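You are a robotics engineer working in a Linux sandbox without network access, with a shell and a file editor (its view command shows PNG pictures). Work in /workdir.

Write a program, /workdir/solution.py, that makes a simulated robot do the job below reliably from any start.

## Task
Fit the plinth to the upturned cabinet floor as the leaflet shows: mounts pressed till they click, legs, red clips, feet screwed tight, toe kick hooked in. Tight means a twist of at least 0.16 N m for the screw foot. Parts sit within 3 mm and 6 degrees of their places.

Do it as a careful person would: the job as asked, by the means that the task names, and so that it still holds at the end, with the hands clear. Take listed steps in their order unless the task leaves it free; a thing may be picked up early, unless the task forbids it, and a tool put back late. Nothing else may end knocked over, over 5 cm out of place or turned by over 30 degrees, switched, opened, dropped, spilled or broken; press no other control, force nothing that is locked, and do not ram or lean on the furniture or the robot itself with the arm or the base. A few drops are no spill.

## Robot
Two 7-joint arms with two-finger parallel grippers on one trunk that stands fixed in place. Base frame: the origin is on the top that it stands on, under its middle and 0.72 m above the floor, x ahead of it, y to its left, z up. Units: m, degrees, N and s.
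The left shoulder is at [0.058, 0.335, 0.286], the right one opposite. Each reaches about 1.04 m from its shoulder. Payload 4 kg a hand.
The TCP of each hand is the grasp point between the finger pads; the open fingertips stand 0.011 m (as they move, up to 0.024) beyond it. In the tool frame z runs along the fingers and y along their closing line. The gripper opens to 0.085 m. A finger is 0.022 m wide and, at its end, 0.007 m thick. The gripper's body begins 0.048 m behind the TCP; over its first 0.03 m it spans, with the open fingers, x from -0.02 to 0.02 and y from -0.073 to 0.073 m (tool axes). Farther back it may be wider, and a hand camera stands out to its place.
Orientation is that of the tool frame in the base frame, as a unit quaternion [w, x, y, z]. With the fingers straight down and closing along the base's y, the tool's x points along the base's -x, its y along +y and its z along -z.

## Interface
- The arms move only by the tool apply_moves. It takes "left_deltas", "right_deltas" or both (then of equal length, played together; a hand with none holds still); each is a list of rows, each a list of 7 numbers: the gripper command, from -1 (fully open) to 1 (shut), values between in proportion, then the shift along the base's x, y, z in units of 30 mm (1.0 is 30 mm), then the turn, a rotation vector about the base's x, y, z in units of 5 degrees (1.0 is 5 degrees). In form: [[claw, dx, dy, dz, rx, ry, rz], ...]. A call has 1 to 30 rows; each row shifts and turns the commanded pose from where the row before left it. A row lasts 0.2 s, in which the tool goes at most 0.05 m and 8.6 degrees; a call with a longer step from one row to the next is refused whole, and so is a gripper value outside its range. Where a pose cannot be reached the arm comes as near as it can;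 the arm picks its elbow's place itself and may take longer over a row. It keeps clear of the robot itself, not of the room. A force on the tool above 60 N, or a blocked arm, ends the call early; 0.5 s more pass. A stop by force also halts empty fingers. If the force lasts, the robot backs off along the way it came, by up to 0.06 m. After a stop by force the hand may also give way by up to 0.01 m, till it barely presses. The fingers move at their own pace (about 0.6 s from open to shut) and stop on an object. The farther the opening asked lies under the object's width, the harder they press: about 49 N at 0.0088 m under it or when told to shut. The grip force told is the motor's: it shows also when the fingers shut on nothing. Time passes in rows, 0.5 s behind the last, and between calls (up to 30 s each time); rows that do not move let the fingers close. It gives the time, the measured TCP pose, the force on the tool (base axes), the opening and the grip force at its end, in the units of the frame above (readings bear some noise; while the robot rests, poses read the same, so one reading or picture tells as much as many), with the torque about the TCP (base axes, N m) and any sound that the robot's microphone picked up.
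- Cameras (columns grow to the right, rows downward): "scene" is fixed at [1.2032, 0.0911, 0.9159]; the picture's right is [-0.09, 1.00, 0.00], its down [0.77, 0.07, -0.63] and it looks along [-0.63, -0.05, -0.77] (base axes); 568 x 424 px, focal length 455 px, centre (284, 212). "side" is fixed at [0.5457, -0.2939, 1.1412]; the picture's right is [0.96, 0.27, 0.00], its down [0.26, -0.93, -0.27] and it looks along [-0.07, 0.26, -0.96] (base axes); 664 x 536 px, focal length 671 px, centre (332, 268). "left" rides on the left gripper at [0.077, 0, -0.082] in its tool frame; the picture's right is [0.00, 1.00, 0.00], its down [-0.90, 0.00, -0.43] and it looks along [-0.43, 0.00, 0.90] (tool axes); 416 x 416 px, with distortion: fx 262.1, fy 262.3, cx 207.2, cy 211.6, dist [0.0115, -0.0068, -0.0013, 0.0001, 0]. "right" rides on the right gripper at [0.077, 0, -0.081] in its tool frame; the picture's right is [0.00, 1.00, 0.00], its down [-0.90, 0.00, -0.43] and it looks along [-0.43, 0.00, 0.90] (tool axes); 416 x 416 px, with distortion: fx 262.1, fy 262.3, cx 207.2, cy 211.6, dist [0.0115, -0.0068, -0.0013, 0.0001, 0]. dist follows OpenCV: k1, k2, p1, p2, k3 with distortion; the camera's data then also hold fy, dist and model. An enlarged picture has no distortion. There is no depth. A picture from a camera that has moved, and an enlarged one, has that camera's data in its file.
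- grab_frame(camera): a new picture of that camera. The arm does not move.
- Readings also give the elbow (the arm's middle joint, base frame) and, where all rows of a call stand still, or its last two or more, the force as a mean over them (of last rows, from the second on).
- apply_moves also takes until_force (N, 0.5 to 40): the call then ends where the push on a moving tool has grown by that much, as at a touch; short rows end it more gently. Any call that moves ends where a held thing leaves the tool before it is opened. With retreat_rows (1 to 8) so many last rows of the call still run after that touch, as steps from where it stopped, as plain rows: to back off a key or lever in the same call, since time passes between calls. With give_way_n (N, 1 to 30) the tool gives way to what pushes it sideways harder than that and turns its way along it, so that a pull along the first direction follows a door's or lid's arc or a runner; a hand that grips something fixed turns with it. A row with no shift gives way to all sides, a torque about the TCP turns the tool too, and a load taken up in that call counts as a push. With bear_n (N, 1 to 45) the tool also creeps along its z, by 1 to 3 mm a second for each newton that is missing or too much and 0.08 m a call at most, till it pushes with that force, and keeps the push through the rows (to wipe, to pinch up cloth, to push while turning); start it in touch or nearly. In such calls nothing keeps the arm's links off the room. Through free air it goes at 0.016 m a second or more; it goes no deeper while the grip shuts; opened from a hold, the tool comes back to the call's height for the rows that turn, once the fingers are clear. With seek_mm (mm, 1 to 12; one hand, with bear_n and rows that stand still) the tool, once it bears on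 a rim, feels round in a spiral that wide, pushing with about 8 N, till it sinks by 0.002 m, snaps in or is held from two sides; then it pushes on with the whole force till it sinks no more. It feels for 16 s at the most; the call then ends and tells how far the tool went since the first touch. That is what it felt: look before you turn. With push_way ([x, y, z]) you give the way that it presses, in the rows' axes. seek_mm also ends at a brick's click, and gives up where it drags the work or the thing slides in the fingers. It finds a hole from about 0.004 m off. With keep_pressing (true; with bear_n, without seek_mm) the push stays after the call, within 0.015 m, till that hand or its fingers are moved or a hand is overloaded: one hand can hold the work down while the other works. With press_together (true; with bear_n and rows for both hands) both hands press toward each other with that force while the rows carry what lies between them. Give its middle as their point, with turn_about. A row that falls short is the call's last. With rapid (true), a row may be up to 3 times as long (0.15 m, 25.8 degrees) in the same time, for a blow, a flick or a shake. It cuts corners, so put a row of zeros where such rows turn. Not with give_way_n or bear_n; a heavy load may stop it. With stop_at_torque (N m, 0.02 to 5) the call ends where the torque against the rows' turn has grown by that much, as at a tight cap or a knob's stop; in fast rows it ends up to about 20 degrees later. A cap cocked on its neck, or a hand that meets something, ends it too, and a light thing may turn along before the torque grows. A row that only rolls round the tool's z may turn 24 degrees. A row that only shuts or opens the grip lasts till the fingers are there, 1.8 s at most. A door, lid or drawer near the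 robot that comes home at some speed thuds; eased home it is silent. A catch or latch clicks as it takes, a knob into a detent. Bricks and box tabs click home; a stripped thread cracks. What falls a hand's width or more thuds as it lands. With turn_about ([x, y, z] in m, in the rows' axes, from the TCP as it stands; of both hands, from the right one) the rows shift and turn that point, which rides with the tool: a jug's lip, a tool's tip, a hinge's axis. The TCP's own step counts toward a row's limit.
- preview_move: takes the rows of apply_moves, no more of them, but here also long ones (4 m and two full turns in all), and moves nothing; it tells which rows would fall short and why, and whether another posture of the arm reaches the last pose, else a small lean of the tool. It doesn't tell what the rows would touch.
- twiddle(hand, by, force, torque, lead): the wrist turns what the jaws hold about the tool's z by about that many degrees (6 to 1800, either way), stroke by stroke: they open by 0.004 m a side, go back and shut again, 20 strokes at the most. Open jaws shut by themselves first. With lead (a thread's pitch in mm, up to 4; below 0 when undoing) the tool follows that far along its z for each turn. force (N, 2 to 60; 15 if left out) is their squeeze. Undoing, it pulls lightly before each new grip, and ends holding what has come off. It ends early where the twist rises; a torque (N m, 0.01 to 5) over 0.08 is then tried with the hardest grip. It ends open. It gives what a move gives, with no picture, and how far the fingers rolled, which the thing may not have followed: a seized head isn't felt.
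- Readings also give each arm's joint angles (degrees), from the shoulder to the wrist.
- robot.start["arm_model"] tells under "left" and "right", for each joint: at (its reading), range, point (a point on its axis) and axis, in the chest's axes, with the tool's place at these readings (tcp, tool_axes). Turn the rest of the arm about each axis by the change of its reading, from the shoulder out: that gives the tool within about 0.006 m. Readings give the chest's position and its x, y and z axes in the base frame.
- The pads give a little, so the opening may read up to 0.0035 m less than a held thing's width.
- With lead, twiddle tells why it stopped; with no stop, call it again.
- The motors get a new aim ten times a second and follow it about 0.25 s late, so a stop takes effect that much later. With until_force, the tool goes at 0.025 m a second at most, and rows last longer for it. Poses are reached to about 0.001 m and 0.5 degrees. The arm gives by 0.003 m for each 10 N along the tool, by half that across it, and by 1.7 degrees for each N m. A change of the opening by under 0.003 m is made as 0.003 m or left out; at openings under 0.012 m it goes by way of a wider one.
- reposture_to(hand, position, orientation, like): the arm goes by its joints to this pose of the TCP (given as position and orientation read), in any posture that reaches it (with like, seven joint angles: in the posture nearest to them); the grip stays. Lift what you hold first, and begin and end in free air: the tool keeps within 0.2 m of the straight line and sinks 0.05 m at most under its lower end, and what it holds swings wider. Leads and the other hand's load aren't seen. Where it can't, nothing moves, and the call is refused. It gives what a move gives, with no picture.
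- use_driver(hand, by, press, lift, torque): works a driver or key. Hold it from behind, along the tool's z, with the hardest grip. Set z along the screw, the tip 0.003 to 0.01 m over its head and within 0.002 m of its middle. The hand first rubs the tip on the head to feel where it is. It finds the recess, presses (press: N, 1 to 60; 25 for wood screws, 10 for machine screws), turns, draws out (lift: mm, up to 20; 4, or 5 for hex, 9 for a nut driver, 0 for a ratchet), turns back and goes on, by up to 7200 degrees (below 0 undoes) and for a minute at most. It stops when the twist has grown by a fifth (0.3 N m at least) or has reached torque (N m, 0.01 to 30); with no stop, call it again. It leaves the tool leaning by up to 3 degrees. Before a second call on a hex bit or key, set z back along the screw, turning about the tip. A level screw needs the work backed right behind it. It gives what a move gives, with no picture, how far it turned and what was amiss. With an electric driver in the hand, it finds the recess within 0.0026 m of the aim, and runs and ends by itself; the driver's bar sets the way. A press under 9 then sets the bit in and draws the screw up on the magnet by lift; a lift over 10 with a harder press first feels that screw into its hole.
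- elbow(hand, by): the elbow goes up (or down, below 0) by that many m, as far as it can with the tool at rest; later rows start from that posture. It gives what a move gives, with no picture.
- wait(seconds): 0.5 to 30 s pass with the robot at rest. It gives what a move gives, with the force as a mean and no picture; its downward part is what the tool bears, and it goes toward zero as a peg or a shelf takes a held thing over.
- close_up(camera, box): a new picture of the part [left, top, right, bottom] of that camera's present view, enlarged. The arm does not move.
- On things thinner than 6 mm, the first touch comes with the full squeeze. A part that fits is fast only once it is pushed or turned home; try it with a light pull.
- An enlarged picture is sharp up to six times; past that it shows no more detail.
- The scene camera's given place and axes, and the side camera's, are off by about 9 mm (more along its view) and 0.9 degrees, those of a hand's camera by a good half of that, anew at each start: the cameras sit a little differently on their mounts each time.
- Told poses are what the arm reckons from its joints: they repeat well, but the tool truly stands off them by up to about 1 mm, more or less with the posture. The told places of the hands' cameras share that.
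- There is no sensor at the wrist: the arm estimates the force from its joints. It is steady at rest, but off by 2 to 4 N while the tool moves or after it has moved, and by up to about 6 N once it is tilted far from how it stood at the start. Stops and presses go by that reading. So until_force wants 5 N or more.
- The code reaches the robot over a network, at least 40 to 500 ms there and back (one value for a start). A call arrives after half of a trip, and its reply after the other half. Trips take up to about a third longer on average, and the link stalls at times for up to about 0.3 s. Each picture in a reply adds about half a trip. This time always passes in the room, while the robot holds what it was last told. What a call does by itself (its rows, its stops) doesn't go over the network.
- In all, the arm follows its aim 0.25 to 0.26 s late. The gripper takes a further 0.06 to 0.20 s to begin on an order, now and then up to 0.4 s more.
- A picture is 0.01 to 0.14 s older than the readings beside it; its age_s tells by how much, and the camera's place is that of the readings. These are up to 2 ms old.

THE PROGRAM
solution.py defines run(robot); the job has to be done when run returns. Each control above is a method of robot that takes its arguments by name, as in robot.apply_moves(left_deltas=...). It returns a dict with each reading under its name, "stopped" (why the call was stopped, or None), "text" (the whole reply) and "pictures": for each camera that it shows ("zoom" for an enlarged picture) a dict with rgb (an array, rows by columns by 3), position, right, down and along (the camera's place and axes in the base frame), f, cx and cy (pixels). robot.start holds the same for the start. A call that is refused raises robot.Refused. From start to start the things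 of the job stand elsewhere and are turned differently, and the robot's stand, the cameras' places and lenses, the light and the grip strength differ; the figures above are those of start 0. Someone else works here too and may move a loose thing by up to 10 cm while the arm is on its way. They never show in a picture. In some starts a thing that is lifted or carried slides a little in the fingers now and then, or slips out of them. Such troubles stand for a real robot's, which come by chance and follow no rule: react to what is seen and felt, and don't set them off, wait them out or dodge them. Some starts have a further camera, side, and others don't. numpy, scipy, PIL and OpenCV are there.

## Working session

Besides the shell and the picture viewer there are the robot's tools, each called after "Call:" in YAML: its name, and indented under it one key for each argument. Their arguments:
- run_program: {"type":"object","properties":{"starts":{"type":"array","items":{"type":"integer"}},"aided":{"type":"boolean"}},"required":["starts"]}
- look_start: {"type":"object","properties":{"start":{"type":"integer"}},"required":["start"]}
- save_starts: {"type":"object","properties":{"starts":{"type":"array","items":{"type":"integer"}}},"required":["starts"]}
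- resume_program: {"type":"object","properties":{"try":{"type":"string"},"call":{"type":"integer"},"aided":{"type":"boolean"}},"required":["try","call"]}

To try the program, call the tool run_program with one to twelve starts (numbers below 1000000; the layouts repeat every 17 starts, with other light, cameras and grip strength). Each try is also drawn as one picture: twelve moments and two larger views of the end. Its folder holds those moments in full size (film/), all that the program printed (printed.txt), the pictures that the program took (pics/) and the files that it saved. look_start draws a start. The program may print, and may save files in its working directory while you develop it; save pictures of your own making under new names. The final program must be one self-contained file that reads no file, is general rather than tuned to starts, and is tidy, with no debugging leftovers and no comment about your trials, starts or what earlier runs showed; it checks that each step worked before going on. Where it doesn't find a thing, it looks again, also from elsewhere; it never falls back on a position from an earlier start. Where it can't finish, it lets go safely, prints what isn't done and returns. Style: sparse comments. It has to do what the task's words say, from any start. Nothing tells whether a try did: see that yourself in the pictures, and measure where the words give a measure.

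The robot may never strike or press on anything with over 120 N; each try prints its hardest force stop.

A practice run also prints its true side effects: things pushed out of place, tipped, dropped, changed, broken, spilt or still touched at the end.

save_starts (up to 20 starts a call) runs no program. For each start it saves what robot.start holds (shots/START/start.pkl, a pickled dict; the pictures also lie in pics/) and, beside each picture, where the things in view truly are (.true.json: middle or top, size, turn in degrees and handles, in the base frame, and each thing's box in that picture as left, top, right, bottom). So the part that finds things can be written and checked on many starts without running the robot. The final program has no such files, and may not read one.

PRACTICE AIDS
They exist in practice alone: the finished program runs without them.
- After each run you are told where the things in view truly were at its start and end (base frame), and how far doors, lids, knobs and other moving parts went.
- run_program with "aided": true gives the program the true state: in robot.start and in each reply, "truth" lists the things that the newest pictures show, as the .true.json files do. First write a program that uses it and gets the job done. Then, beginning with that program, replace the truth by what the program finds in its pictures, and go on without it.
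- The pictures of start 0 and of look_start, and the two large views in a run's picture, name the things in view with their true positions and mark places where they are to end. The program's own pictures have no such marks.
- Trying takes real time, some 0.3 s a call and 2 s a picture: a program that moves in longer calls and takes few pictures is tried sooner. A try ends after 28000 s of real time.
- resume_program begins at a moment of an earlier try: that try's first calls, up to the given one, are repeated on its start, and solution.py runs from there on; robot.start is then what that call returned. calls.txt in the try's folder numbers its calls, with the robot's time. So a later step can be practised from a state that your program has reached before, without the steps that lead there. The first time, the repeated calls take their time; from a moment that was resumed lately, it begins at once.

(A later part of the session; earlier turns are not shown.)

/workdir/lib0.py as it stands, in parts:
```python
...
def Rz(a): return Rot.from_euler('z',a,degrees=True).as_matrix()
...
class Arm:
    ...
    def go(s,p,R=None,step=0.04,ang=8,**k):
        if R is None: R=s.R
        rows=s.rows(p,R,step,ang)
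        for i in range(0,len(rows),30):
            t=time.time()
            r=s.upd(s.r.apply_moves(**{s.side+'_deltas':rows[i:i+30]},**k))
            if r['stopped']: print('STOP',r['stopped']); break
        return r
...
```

View /workdir/v/a.png

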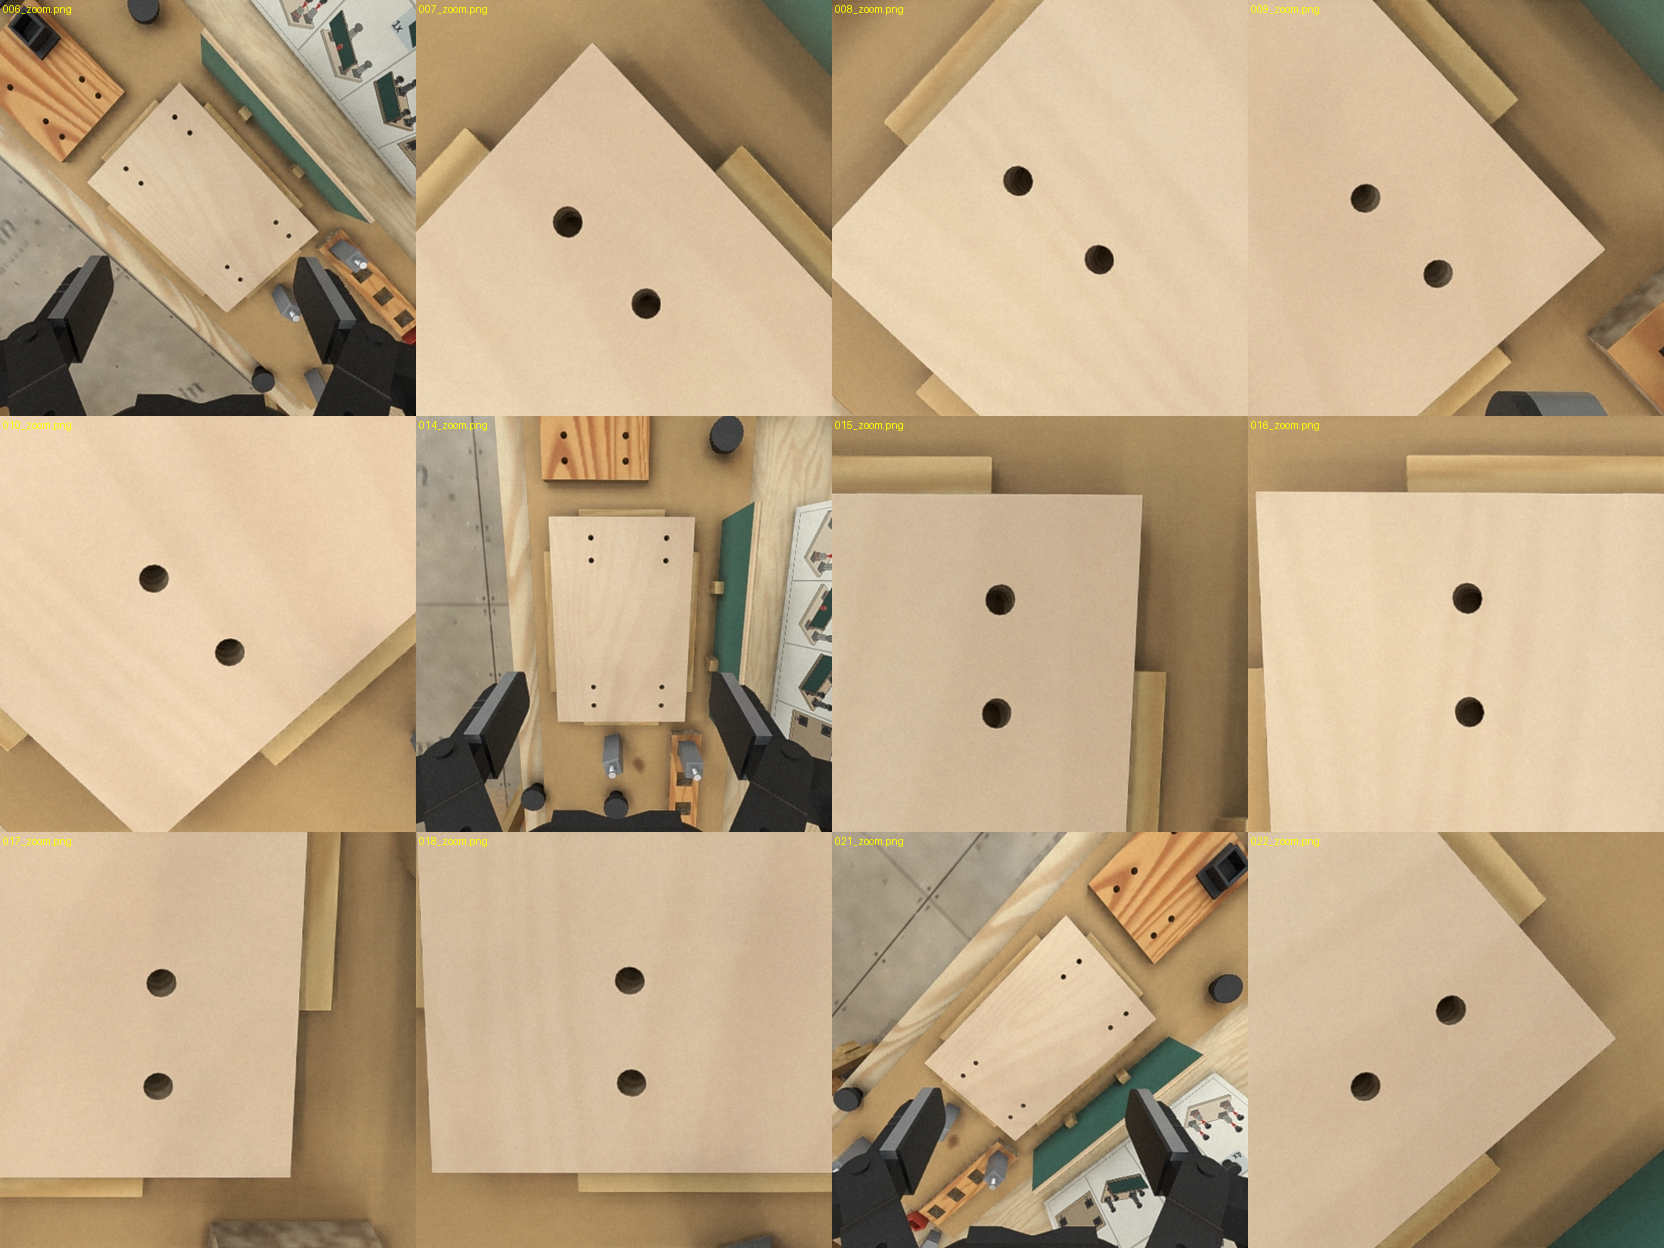

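View /workdir/v/b.png

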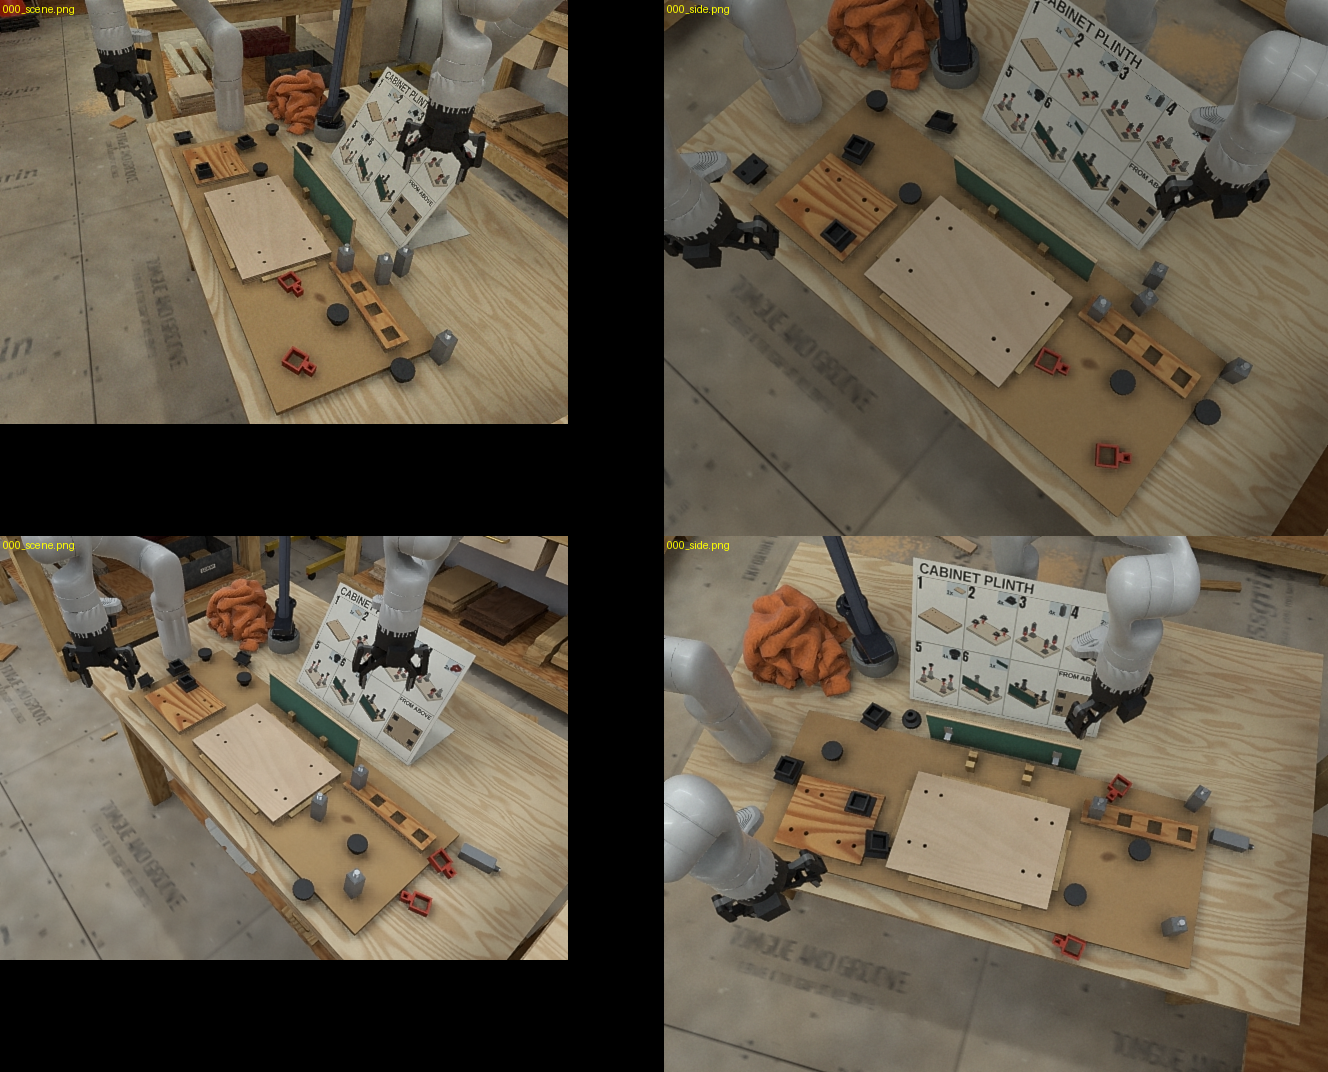

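```bash
cd /workdir; cat > cal_an.py <<'E'
import pickle,cv2,numpy as np
from scipy.optimize import least_squares
from lib0 import *
np.set_printoptions(precision=4,suppress=True,linewidth=160)
D=pickle.load(open('runs/005_start0/cal0.pkl','rb'))
C=np.array([0.499,-0.011,0.032]); J=Rz(45)
def holes(p):
    g=p['rgb'].astype(np.float32).mean(2)
    bg=cv2.medianBlur(g.astype(np.uint8),81).astype(np.float32)
    m=(g<0.62*bg).astype(np.uint8)
    n,lab,st,cen=cv2.connectedComponentsWithStats(m)
    out=[]
    for i in range(1,n):
        x,y,w,h,a=st[i]
        if 200<a<1500 and 0.7<w/h<1.4 and a>0.7*w*h and x>3 and y>3 and x+w<413 and y+h<413: out.append((cen[i]+0.5,np.sqrt(a/np.pi)))
    return out
obs={'left':[],'right':[]}
for k,d in enumerate(D):
    p=d['pic']; Rc=np.c_[p['right'],p['down'],p['along']]
    if d['tag']=='full': print(d['side'],d['R'].T@(p['position']-d['p']),Rot.from_matrix(d['R'].T@Rc).as_rotvec(degrees=True),p['f'],p['cx'],p['cy']); continue
    for c,r in holes(p):
        ray=Rc@np.array([(c[0]-p['cx'])/p['f'],(c[1]-p['cy'])/p['f'],1]); t=(0.032-p['position'][2])/ray[2]
        X=J.T@(p['position']+t*ray-C)
        idx=(X[0]>0)*4+(X[1]>0)*2+(abs(X[0])>0.11)
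        obs[d['side']].append((idx,p,Rc,c,X,r*t/p['f'],k//5))
for side,O in obs.items():
    X0=np.array([np.mean([o[4] for o in O if o[0]==i],0) for i in range(8)])
    print(side,len(O),np.mean([o[5] for o in O]))
    def res(x,fs=True):
        dR=Rot.from_rotvec(x[3:6]).as_matrix(); H=x[7:].reshape(8,3); out=[]
        for i,p,Rc,c,_,_,_ in O:
            q=(Rc@dR).T@(C+J@H[i]-p['position']-Rc@x[:3])
            out+=list((q[:2]/q[2]*(1+x[6]*fs)-(c-[p['cx'],p['cy']])/p['f'])*q[2]*1000)
        return np.array(out+list((H[:,2]-H[:,2].mean())*1e4)+[H[:,2].mean()*1e4])
    for fs in (0,1):
        s=least_squares(res,np.r_[np.zeros(7),X0.ravel()],args=(fs,))
        print(s.x[:3]*1000,np.degrees(s.x[3:6]),s.x[6],'rms',np.sqrt(np.mean(s.fun**2)))
    print(s.x[7:].reshape(8,3)*1000)
    r=s.fun[:-9].reshape(-1,2); v=np.array([o[6] for o in O])
    for j in np.unique(v): print(j,r[v==j].mean(0),r[v==j].std(0))
E
python3 cal_an.py
```

```text
left [ 0.0764 -0.0005 -0.0815] [-20.0884 -19.9885  88.4121] 262.6 207.2 210.6
left [ 0.0767 -0.001  -0.0815] [-20.112  -20.0359  88.4796] 262.6 207.2 210.6
left [ 0.0778 -0.0009 -0.0811] [-20.0665 -20.172   88.3314] 262.6 207.2 210.6
left [ 0.0781 -0.0003 -0.081 ] [-19.9761 -20.1088  88.4129] 262.6 207.2 210.6
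left [ 0.0767 -0.001  -0.0817] [-19.9713 -20.0115  88.4193] 262.6 207.2 210.6
left [ 0.0759 -0.0008 -0.0817] [-20.0498 -19.8045  88.4526] 262.6 207.2 210.6
right [ 0.078   0.     -0.0813] [-20.0134 -19.945   88.4198] 262.6 207.2 210.6
right [ 0.0778  0.0005 -0.0816] [-20.1006 -19.9701  88.4226] 262.6 207.2 210.6
right [ 0.0774  0.0011 -0.0816] [-20.0134 -20.0942  88.4158] 262.6 207.2 210.6
right [ 0.0777  0.0005 -0.0815] [-20.0445 -20.0344  88.3853] 262.6 207.2 210.6
right [ 0.0776  0.0006 -0.0816] [-20.0402 -19.9652  88.4594] 262.6 207.2 210.6
right [ 0.0774 -0.     -0.081 ] [-20.0176 -19.9335  88.4174] 262.6 207.2 210.6
left 48 0.0041272738669946895
[ 1.7763  1.3234 -5.7007] [-0.1431  0.1339 -0.2705] -1.7925734635352049 rms 0.06331301560873195
[ 1.7364  1.3946 -5.5792] [-0.1332  0.141  -0.2757] -0.005138410931210312 rms 0.05860926827514751
[[ -99.2104  -45.0206   -0.0007]
 [-131.3607  -44.9098   -0.0007]
 [ -98.8284   65.5664   -0.0007]
 [-130.9824   65.6679   -0.0008]
 [  99.892   -45.6924   -0.    ]
 [ 132.0931  -45.7993    0.0001]
 [ 100.2604   64.914    -0.    ]
 [ 132.4473   64.8294    0.0001]]
0 [-0.0407  0.0983] [0.0202 0.0337]
1 [ 0.0628 -0.0122] [0.0245 0.0208]
2 [ 0.0044 -0.0619] [0.0173 0.0531]
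3 [-0.0484  0.0186] [0.0395 0.0386]
4 [0.0361 0.0036] [0.0521 0.0523]
5 [-0.0142 -0.0464] [0.034  0.0638]
right 48 0.004178905716061505
[ 2.0515 -2.3014 -4.0672] [-0.3717 -0.4671  1.3159] 4.730096122943033 rms 0.10963250405759938
[ 2.1857 -2.4852 -3.5589] [-0.3922 -0.4747  1.157 ] -0.010153324639503605 rms 0.10151418456486513
[[-100.9926  -43.4649    0.0006]
 [-133.4463  -43.3473    0.0008]
 [-100.5373   68.2824    0.0004]
 [-132.9932   68.392     0.0005]
 [ 100.3328  -44.3111    0.0008]
 [ 132.9303  -44.4481    0.0011]
 [ 100.7571   67.5692    0.0008]
 [ 133.3221   67.464     0.0011]]
6 [0.0464 0.0218] [0.076  0.0412]
7 [-0.0658  0.0981] [0.0252 0.0211]
8 [-0.1915 -0.0915] [0.0473 0.0777]
9 [0.1483 0.0353] [0.048  0.0529]
10 [ 0.1222 -0.0413] [0.0539 0.0385]
11 [-0.0597 -0.0224] [0.0509 0.0275]
```

```bash
cd /workdir; cat >> cal_an.py <<'E'
print('---- known pattern')
HP=np.array([[sx*x,y,0] for sx in(-1,1) for y in(-0.045,0.065) for x in(0.099,0.131)])
Rn=Rot.from_rotvec([-20.03,-20.0,88.42],degrees=True).as_matrix()
for mode in('cam','tcp'):
  for side,O in obs.items():
    def res(x):
        dR=Rot.from_rotvec(x[3:6]).as_matrix(); out=[]
        H=(Rz(45+x[9])@HP.T).T+C+x[6:9]
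        for i,p,Rc,c,_,_,v in O:
            pos=p['position']
            if mode=='tcp':
                d=D[v*5]; pos=d['p']+d['R']@np.array([0.077,0,-0.0815])
            q=(Rc@dR).T@(H[i]-pos-Rc@x[:3])
            out+=list((q[:2]/q[2]*(1+x[10])-(c-[p['cx'],p['cy']])/p['f'])*q[2]*1000)
        return np.array(out+[x[10]*FW])
    for FW in (1e5,0):
        s=least_squares(res,np.zeros(11))
        print(mode,side,s.x[:3]*1000,np.degrees(s.x[3:6]),s.x[6:9]*1000,s.x[9:],'rms',np.sqrt(np.mean(s.fun**2)))
for d in D[::5]:
    p=d['pic']; print(d['side'],d['p'],d['q'],(p['position']-d['p']-d['R']@np.array([0.077,0,-0.0815]))*1000)
E
python3 cal_an.py | sed -n '/known/,$p'
```

```text
---- known pattern
cam left [ 1.8472  1.2126 -5.1114] [-0.1496  0.1239 -0.1801] [ 0.4286  0.2789 -0.3233] [-0.287 -0.   ] rms 0.061942885193549846
cam left [ 1.8469  1.2145 -5.0701] [-0.1494  0.124  -0.1802] [ 0.429   0.2789 -0.3186] [-0.2869 -0.0001] rms 0.06193467880661545
cam right [ 1.9961 -2.4481 -0.6467] [-0.3817 -0.4543  1.1704] [-1.359   1.1878 -0.487 ] [-0.233  0.   ] rms 0.12245084196600178
cam right [ 1.9092 -2.5587 -2.0676] [-0.3935 -0.4396  1.1177] [-1.3642  1.1851 -0.653 ] [-0.1798  0.0042] rms 0.11849562291207467
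tcp left [ 1.3131  2.6513 -5.3271] [ 0.0587  0.2003 -0.2388] [-0.5359  0.7879 -0.0619] [-0.2213 -0.    ] rms 0.13855735507150377
tcp left [ 1.3094  2.6868 -4.411 ] [ 0.0623  0.2007 -0.2411] [-0.5272  0.7867  0.041 ] [-0.2186 -0.0026] rms 0.1367417711756023
tcp right [ 1.7816 -1.6397 -1.0387] [-0.2784 -0.4149  0.9076] [-0.5322  1.2049 -0.2745] [ 0.0342 -0.    ] rms 0.13142429795214294
tcp right [ 1.852  -1.5556  0.0914] [-0.2692 -0.4268  0.9501] [-0.5282  1.2073 -0.1415] [-0.0086 -0.0033] rms 0.1291045943582941
left [ 0.4773 -0.0098  0.3457] [21.3, 50.1, -51.8, 34.6, 26.4, 114.3, 127.1] [ 0.595  -0.5    -0.1826]
left [ 0.4845 -0.0262  0.3259] [13.2, 44.1, -49.1, 51.1, 16.7, 94.4, 84.5] [ 0.8992 -0.4807 -0.0551]
left [ 0.4984 -0.0615  0.3426] [22.6, 38.7, -36.1, 51.6, 15.4, 87.4, 39.5] [ 0.9016 -0.8183 -0.296 ]
left [ 0.5161 -0.0282  0.3453] [22.9, 28.6, -25.3, 66.3, 12.2, 72.6, -1.0] [ 1.0038 -0.6384 -0.2498]
left [ 0.4436 -0.0668  0.2738] [26.0, 41.1, -43.2, 62.8, 27.0, 85.3, 71.3] [ 0.921  -0.5014  0.1851]
left [ 0.5259 -0.0137  0.2676] [24.8, 61.2, -32.1, 20.6, 12.3, 117.1, 135.0] [ 1.1338 -0.7245 -0.2437]
right [ 0.4774 -0.0123  0.346 ] [15.1, 52.1, -67.7, 38.9, 36.3, 115.4, 122.5] [-1.0172  0.0327  0.0869]
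right [ 0.4836 -0.0233  0.3252] [21.5, 51.3, -56.8, 39.2, 39.3, 117.1, 169.8] [-0.8822 -0.2242  0.3018]
right [ 0.4858 -0.0323  0.3286] [18.4, 52.1, -66.7, 42.7, 46.8, 117.5, 175.4] [-1.0526  0.3558  0.1795]
right [ 0.4856 -0.0319  0.3274] [18.2, 51.8, -66.8, 43.8, 47.0, 116.8, 175.9] [-0.7669 -0.2642  0.1133]
right [ 0.4433 -0.0667  0.2744] [-4.4, 43.3, -76.6, 81.8, 41.8, 87.3, 154.9] [-0.8563  0.0471  0.0989]
right [ 0.5296 -0.0125  0.267 ] [21.9, 60.5, -32.8, 23.3, 12.7, 117.3, 140.3] [-0.5401 -0.0283 -0.2966]
```

```bash
cd /workdir; python3 - <<'E'
from PIL import Image
W=Image.new('RGB',(270*6,270*3))
for k,s in enumerate([1,2,3,4,5,6,7,8,9,10,11,12,13,14,15,17,18,50]):
    W.paste(Image.open(f'shots/{s}/pics/000_left.png').resize((270,270),Image.LANCZOS),((k%6)*270,(k//6)*270))
W.save('v/a.png')
import pickle,numpy as np
for s in [1,2,3,4,5,6,7,8,9,10,11,12,13,14,15,17,18,50]:
    d=pickle.load(open(f'shots/{s}/start.pkl','rb')); P=d['pictures']
    print(s,[(c,P[c]['rgb'].shape[:2],P[c]['f']) for c in P],P['scene']['position'],d['left_joint angles'],d['right_joint angles'])
E
```

```text
1 [('scene', (424, 568), 582.5), ('right', (416, 416), 262.1), ('left', (416, 416), 262.1), ('side', (536, 664), 736.3)] [1.528  0.1809 1.0157] [-37.7, 8.8, -59.7, 91.4, 7.7, 84.2, 157.5] [40.9, 31.0, 65.2, 93.9, -29.2, 74.0, -150.4]
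2 [('scene', (424, 568), 582.5), ('right', (416, 416), 262.1), ('left', (416, 416), 262.1), ('side', (536, 664), 736.3)] [1.5101 0.0131 0.9443] [-20.3, 26.7, -34.4, 85.8, 15.5, 72.3, 164.1] [-7.4, 15.7, -40.6, 84.3, 10.2, 83.8, 146.7]
3 [('scene', (424, 568), 430.1), ('right', (416, 416), 262.1), ('left', (416, 416), 262.1), ('side', (536, 664), 528.0)] [1.0962 0.2214 0.8582] [17.2, 34.0, 46.0, 72.6, -23.9, 83.0, -153.5] [-0.4, 21.8, -39.0, 88.9, 14.0, 74.3, 139.6]
4 [('scene', (424, 568), 375.7), ('right', (416, 416), 262.1), ('left', (416, 416), 262.1), ('side', (536, 664), 672.2)] [1.174  0.4107 0.7703] [-42.7, 23.7, 12.4, 80.6, -5.1, 76.3, -124.7] [11.0, 34.9, -28.3, 69.8, 16.0, 79.0, 142.1]
5 [('scene', (424, 568), 523.9), ('right', (416, 416), 262.1), ('left', (416, 416), 262.1), ('side', (536, 664), 599.3)] [1.2139 0.3245 0.6401] [-13.3, 14.2, -41.2, 97.2, 9.8, 72.0, 150.0] [38.2, 28.7, 59.3, 93.9, -25.7, 72.2, -153.8]
6 [('scene', (424, 568), 582.5), ('right', (416, 416), 262.1), ('left', (416, 416), 262.1), ('side', (536, 664), 587.1)] [1.7639 0.3554 1.2245] [114.9, -28.8, 73.4, 103.1, 27.6, 86.2, 134.4] [-36.9, 31.8, -57.0, 91.2, 27.6, 72.3, 155.2]
7 [('scene', (424, 568), 582.5), ('right', (416, 416), 262.1), ('left', (416, 416), 262.1), ('side', (536, 664), 538.7)] [1.1959 1.0102 1.471 ] [-30.7, 21.9, -56.9, 80.6, 18.3, 87.2, 154.9] [-22.3, 33.2, -61.3, 84.7, 29.3, 79.3, 139.5]
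8 [('scene', (424, 568), 459.2), ('right', (416, 416), 262.1), ('left', (416, 416), 262.1), ('side', (536, 664), 499.3)] [ 0.9594 -0.4092  0.9267] [-2.8, 17.8, -35.6, 92.4, 10.7, 73.3, 145.4] [-30.3, 34.5, -68.4, 89.7, 32.5, 78.2, 138.5]
9 [('scene', (424, 568), 428.2), ('right', (416, 416), 262.1), ('left', (416, 416), 262.1), ('side', (536, 664), 512.4)] [1.2004 0.4512 0.7287] [132.9, -39.0, 75.3, 99.9, 37.6, 91.3, 119.4] [-38.7, 33.5, -61.1, 91.1, 30.3, 73.5, 152.7]
10 [('scene', (424, 568), 473.6), ('right', (416, 416), 262.1), ('left', (416, 416), 262.1), ('side', (536, 664), 736.3)] [1.2422 0.0935 0.8252] [-8.0, 18.4, -39.7, 98.3, 12.6, 67.8, 145.0] [-0.1, 18.3, -36.4, 82.9, 10.8, 82.3, 143.7]
11 [('scene', (424, 568), 382.9), ('right', (416, 416), 262.1), ('left', (416, 416), 262.1), ('side', (536, 664), 626.1)] [0.7642 0.6467 0.9669] [-6.5, 12.5, -31.2, 98.5, 6.8, 70.8, 153.7] [-33.0, 20.5, -73.4, 86.1, 19.6, 87.9, 139.9]
12 [('scene', (424, 568), 582.5), ('right', (416, 416), 262.1), ('left', (416, 416), 262.1), ('side', (536, 664), 600.9)] [ 1.2449 -0.7621  0.9789] [-5.0, 20.6, -41.6, 92.0, 14.1, 72.9, 141.1] [-7.3, 19.3, -44.3, 87.9, 13.7, 78.2, 141.8]
13 [('scene', (424, 568), 396.1), ('right', (416, 416), 262.1), ('left', (416, 416), 262.1), ('side', (536, 664), 436.0)] [1.3668 0.3001 0.6956] [-25.9, 22.9, 20.9, 72.4, -8.0, 86.2, -134.2] [-43.3, 30.8, -79.7, 86.0, 30.3, 88.2, 144.2]
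14 [('scene', (424, 568), 582.5), ('right', (416, 416), 262.1), ('left', (416, 416), 262.1), ('side', (536, 664), 634.1)] [1.7945 0.5323 1.2764] [-23.6, 19.8, -64.0, 83.3, 17.7, 87.8, 140.3] [-8.6, 16.0, -40.5, 90.7, 10.5, 77.2, 146.9]
15 [('scene', (424, 568), 443.2), ('right', (416, 416), 262.1), ('left', (416, 416), 262.1), ('side', (536, 664), 736.3)] [1.2367 0.1266 0.7502] [-35.7, 33.6, -76.9, 84.2, 32.6, 87.7, 139.8] [-0.9, 20.4, -39.5, 84.6, 13.1, 79.6, 140.7]
17 [('scene', (424, 568), 465.0), ('right', (416, 416), 262.1), ('left', (416, 416), 262.1), ('side', (536, 664), 555.8)] [1.2374 0.0822 0.8832] [-27.1, 30.1, -59.2, 90.3, 26.6, 74.7, 144.2] [-44.4, 49.8, -87.6, 90.9, 49.8, 87.5, 135.2]
18 [('scene', (424, 568), 582.5), ('right', (416, 416), 262.1), ('left', (416, 416), 262.1), ('side', (536, 664), 563.3)] [1.5011 0.0755 1.0593] [-10.3, 23.5, -32.5, 89.5, 13.1, 70.8, 155.6] [-40.4, 34.3, -65.5, 89.0, 31.7, 77.3, 151.5]
50 [('scene', (424, 568), 435.6), ('right', (416, 416), 262.1), ('left', (416, 416), 262.1), ('side', (536, 664), 613.7)] [1.203  0.3417 0.7319] [-43.9, 35.1, -70.2, 90.9, 33.5, 78.1, 149.9] [-40.2, 34.1, -65.2, 88.9, 31.4, 77.4, 151.6]
```

View /workdir/v/a.png

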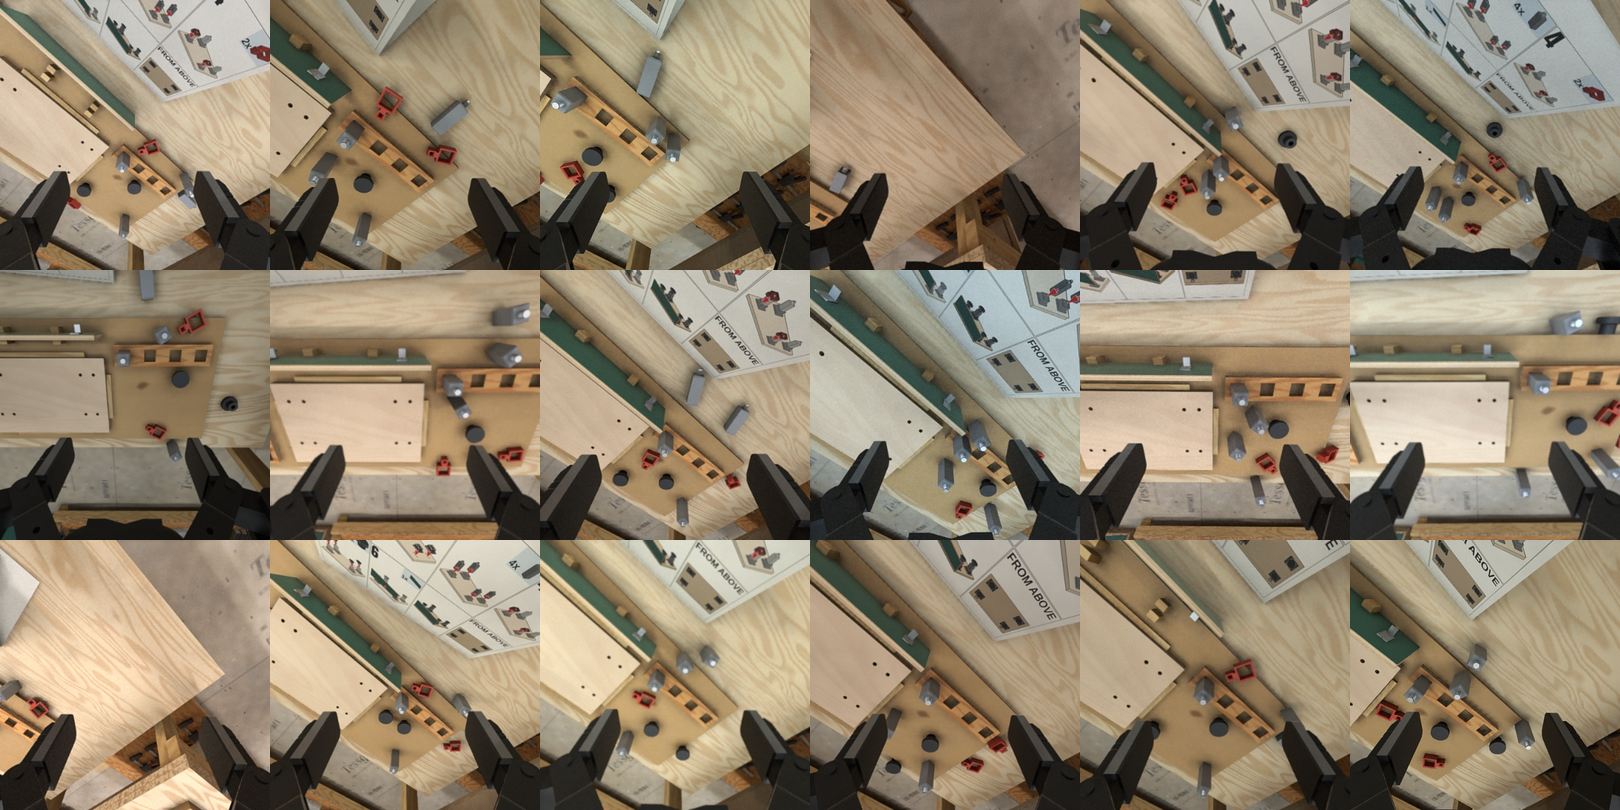

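```bash
cd /workdir; cat > kin_an.py <<'E'
import pickle,numpy as np
from lib0 import *
np.set_printoptions(precision=4,suppress=True,linewidth=160)
for s in (0,1,6):
  d=pickle.load(open(f'shots/{s}/start.pkl','rb'))
  for side in('left','right'):
    m=d['arm_model'][side]; P=np.array(m['point']); A=np.array(m['axis']); tcp=np.array(m['tcp']); T=np.array(m['tool_axes']).T
    for i in range(7):
        R=Rot.from_rotvec(-A[i]/np.linalg.norm(A[i])*m['at'][i],degrees=True).as_matrix()
        P[i+1:]=(P[i+1:]-P[i])@R.T+P[i]; A[i+1:]=A[i+1:]@R.T; tcp=R@(tcp-P[i])+P[i]; T=R@T
    print(s,side);print(np.c_[P,A]);print(tcp);print(T)
E
python3 kin_an.py
```

```text
0 left
[[ 0.06    0.33   -0.1283  0.      0.     -1.    ]
 [ 0.06    0.3353  0.     -0.      1.      0.    ]
 [ 0.06    0.3418  0.2104 -0.      0.      1.    ]
 [ 0.06    0.3354  0.4208 -0.0001  1.     -0.0001]
 [ 0.0601  0.329   0.6292  0.      0.      1.    ]
 [ 0.06    0.3289  0.7351 -0.0001  1.     -0.    ]
 [ 0.06    0.3287  0.9026  0.      0.0001  1.    ]]
[0.06   0.3288 1.0446]
[[-1.      0.0002  0.    ]
 [-0.0002 -1.      0.0001]
 [ 0.      0.0001  1.    ]]
0 right
[[ 0.06   -0.33   -0.1283  0.      0.      1.    ]
 [ 0.0599 -0.3354  0.     -0.      1.      0.    ]
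 [ 0.0599 -0.3418  0.2104 -0.0001  0.     -1.    ]
 [ 0.0599 -0.3354  0.4209 -0.      1.     -0.    ]
 [ 0.06   -0.329   0.6293 -0.0001 -0.0001 -1.    ]
 [ 0.06   -0.3289  0.7352  0.      1.     -0.    ]
 [ 0.06   -0.3287  0.9026 -0.0002 -0.0001 -1.    ]]
[ 0.06   -0.3287  1.0447]
[[-1.     -0.0001  0.0002]
 [ 0.0001 -1.      0.0001]
 [ 0.0002  0.0001  1.    ]]
1 left
[[ 0.06    0.33   -0.1283  0.      0.     -1.    ]
 [ 0.06    0.3354 -0.      0.0001  1.      0.    ]
 [ 0.06    0.3418  0.2104 -0.      0.0001  1.    ]
 [ 0.06    0.3354  0.4208  0.      1.     -0.    ]
 [ 0.06    0.3289  0.6292  0.0001  0.      1.    ]
 [ 0.06    0.3288  0.7351 -0.      1.     -0.0001]
 [ 0.06    0.3287  0.9026  0.      0.0001  1.    ]]
[0.06   0.3287 1.0446]
[[-1.      0.      0.    ]
 [-0.     -1.      0.0001]
 [ 0.      0.0001  1.    ]]
1 right
[[ 0.06   -0.33   -0.1283  0.      0.      1.    ]
 [ 0.06   -0.3354  0.      0.      1.      0.    ]
 [ 0.0599 -0.3418  0.2104  0.0001 -0.     -1.    ]
 [ 0.0599 -0.3354  0.4208 -0.0001  1.     -0.    ]
 [ 0.0599 -0.329   0.6292  0.      0.     -1.    ]
 [ 0.0599 -0.3288  0.735  -0.      1.      0.    ]
 [ 0.0598 -0.3286  0.9025 -0.     -0.     -1.    ]]
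[ 0.0597 -0.3285  1.0445]
[[-1. -0.  0.]
 [ 0. -1.  0.]
 [ 0.  0.  1.]]
6 left
[[ 0.06    0.33   -0.1283  0.      0.     -1.    ]
 [ 0.06    0.3354  0.     -0.      1.      0.    ]
 [ 0.06    0.3418  0.2104 -0.0001 -0.      1.    ]
 [ 0.06    0.3354  0.4208  0.      1.0001  0.    ]
 [ 0.06    0.329   0.6292 -0.0001 -0.      1.    ]
 [ 0.06    0.3288  0.7352 -0.0001  1.      0.    ]
 [ 0.06    0.3287  0.9027 -0.0002 -0.      1.    ]]
[0.06   0.3287 1.0447]
[[-1.      0.0001 -0.0002]
 [-0.0001 -1.     -0.    ]
 [-0.0002 -0.      1.    ]]
6 right
[[ 0.06   -0.33   -0.1283  0.      0.      1.    ]
 [ 0.06   -0.3354  0.     -0.      1.      0.    ]
 [ 0.06   -0.3417  0.2104  0.     -0.     -1.    ]
 [ 0.06   -0.3353  0.4208  0.      1.     -0.    ]
 [ 0.06   -0.329   0.6292  0.0001 -0.     -1.    ]
 [ 0.06   -0.3288  0.7351  0.      1.      0.    ]
 [ 0.0599 -0.3286  0.9025  0.0001 -0.     -1.    ]]
[ 0.0599 -0.3286  1.0446]
[[-1.     -0.0001 -0.0001]
 [ 0.0001 -1.      0.    ]
 [-0.0001  0.      1.    ]]
```

```bash
cd /workdir; cat > exp3.py <<'E'
def run(robot):
    t0=time.time(); print('real start',time.strftime('%X'))
    L=Arm(robot,'left'); R=Arm(robot,'right')
    L.go([0.45,0.65,0.4]); R.go([0.3,-0.65,0.4])
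    for cam in('side','scene'):
        r=robot.grab_frame(camera=cam); p=r['pictures'][cam]; H,W=p['rgb'].shape[:2]
        done=set()
        for t in r['truth']:
            key=(t['name'],round(t['tilt']/20))
            if key in done or 'leaflet' in t['name'] or 'floor' in t['name']: continue
            done.add(key)
            cs=[np.array(t['centre'])]
            if t['name']=='toe kick': cs=[cs[0]+Rz(t['yaw'])@[a,0,0] for a in(-.115,.115)]
            for c in cs:
                d=c-p['position']; z=d@p['along']; u=p['cx']+p['f']*(d@p['right'])/z; v=p['cy']+p['f']*(d@p['down'])/z
                w,h=W/14,H/14
                if not(w<u<W-w and h<v<H-h): continue
                robot.close_up(camera=cam,box=[int(u-w),int(v-h),int(u+w),int(v+h)]); print(cam,t)
    print('real end',time.strftime('%X'))
E
cat lib0.py exp3.py > solution.py
```

```text
(no output)
```

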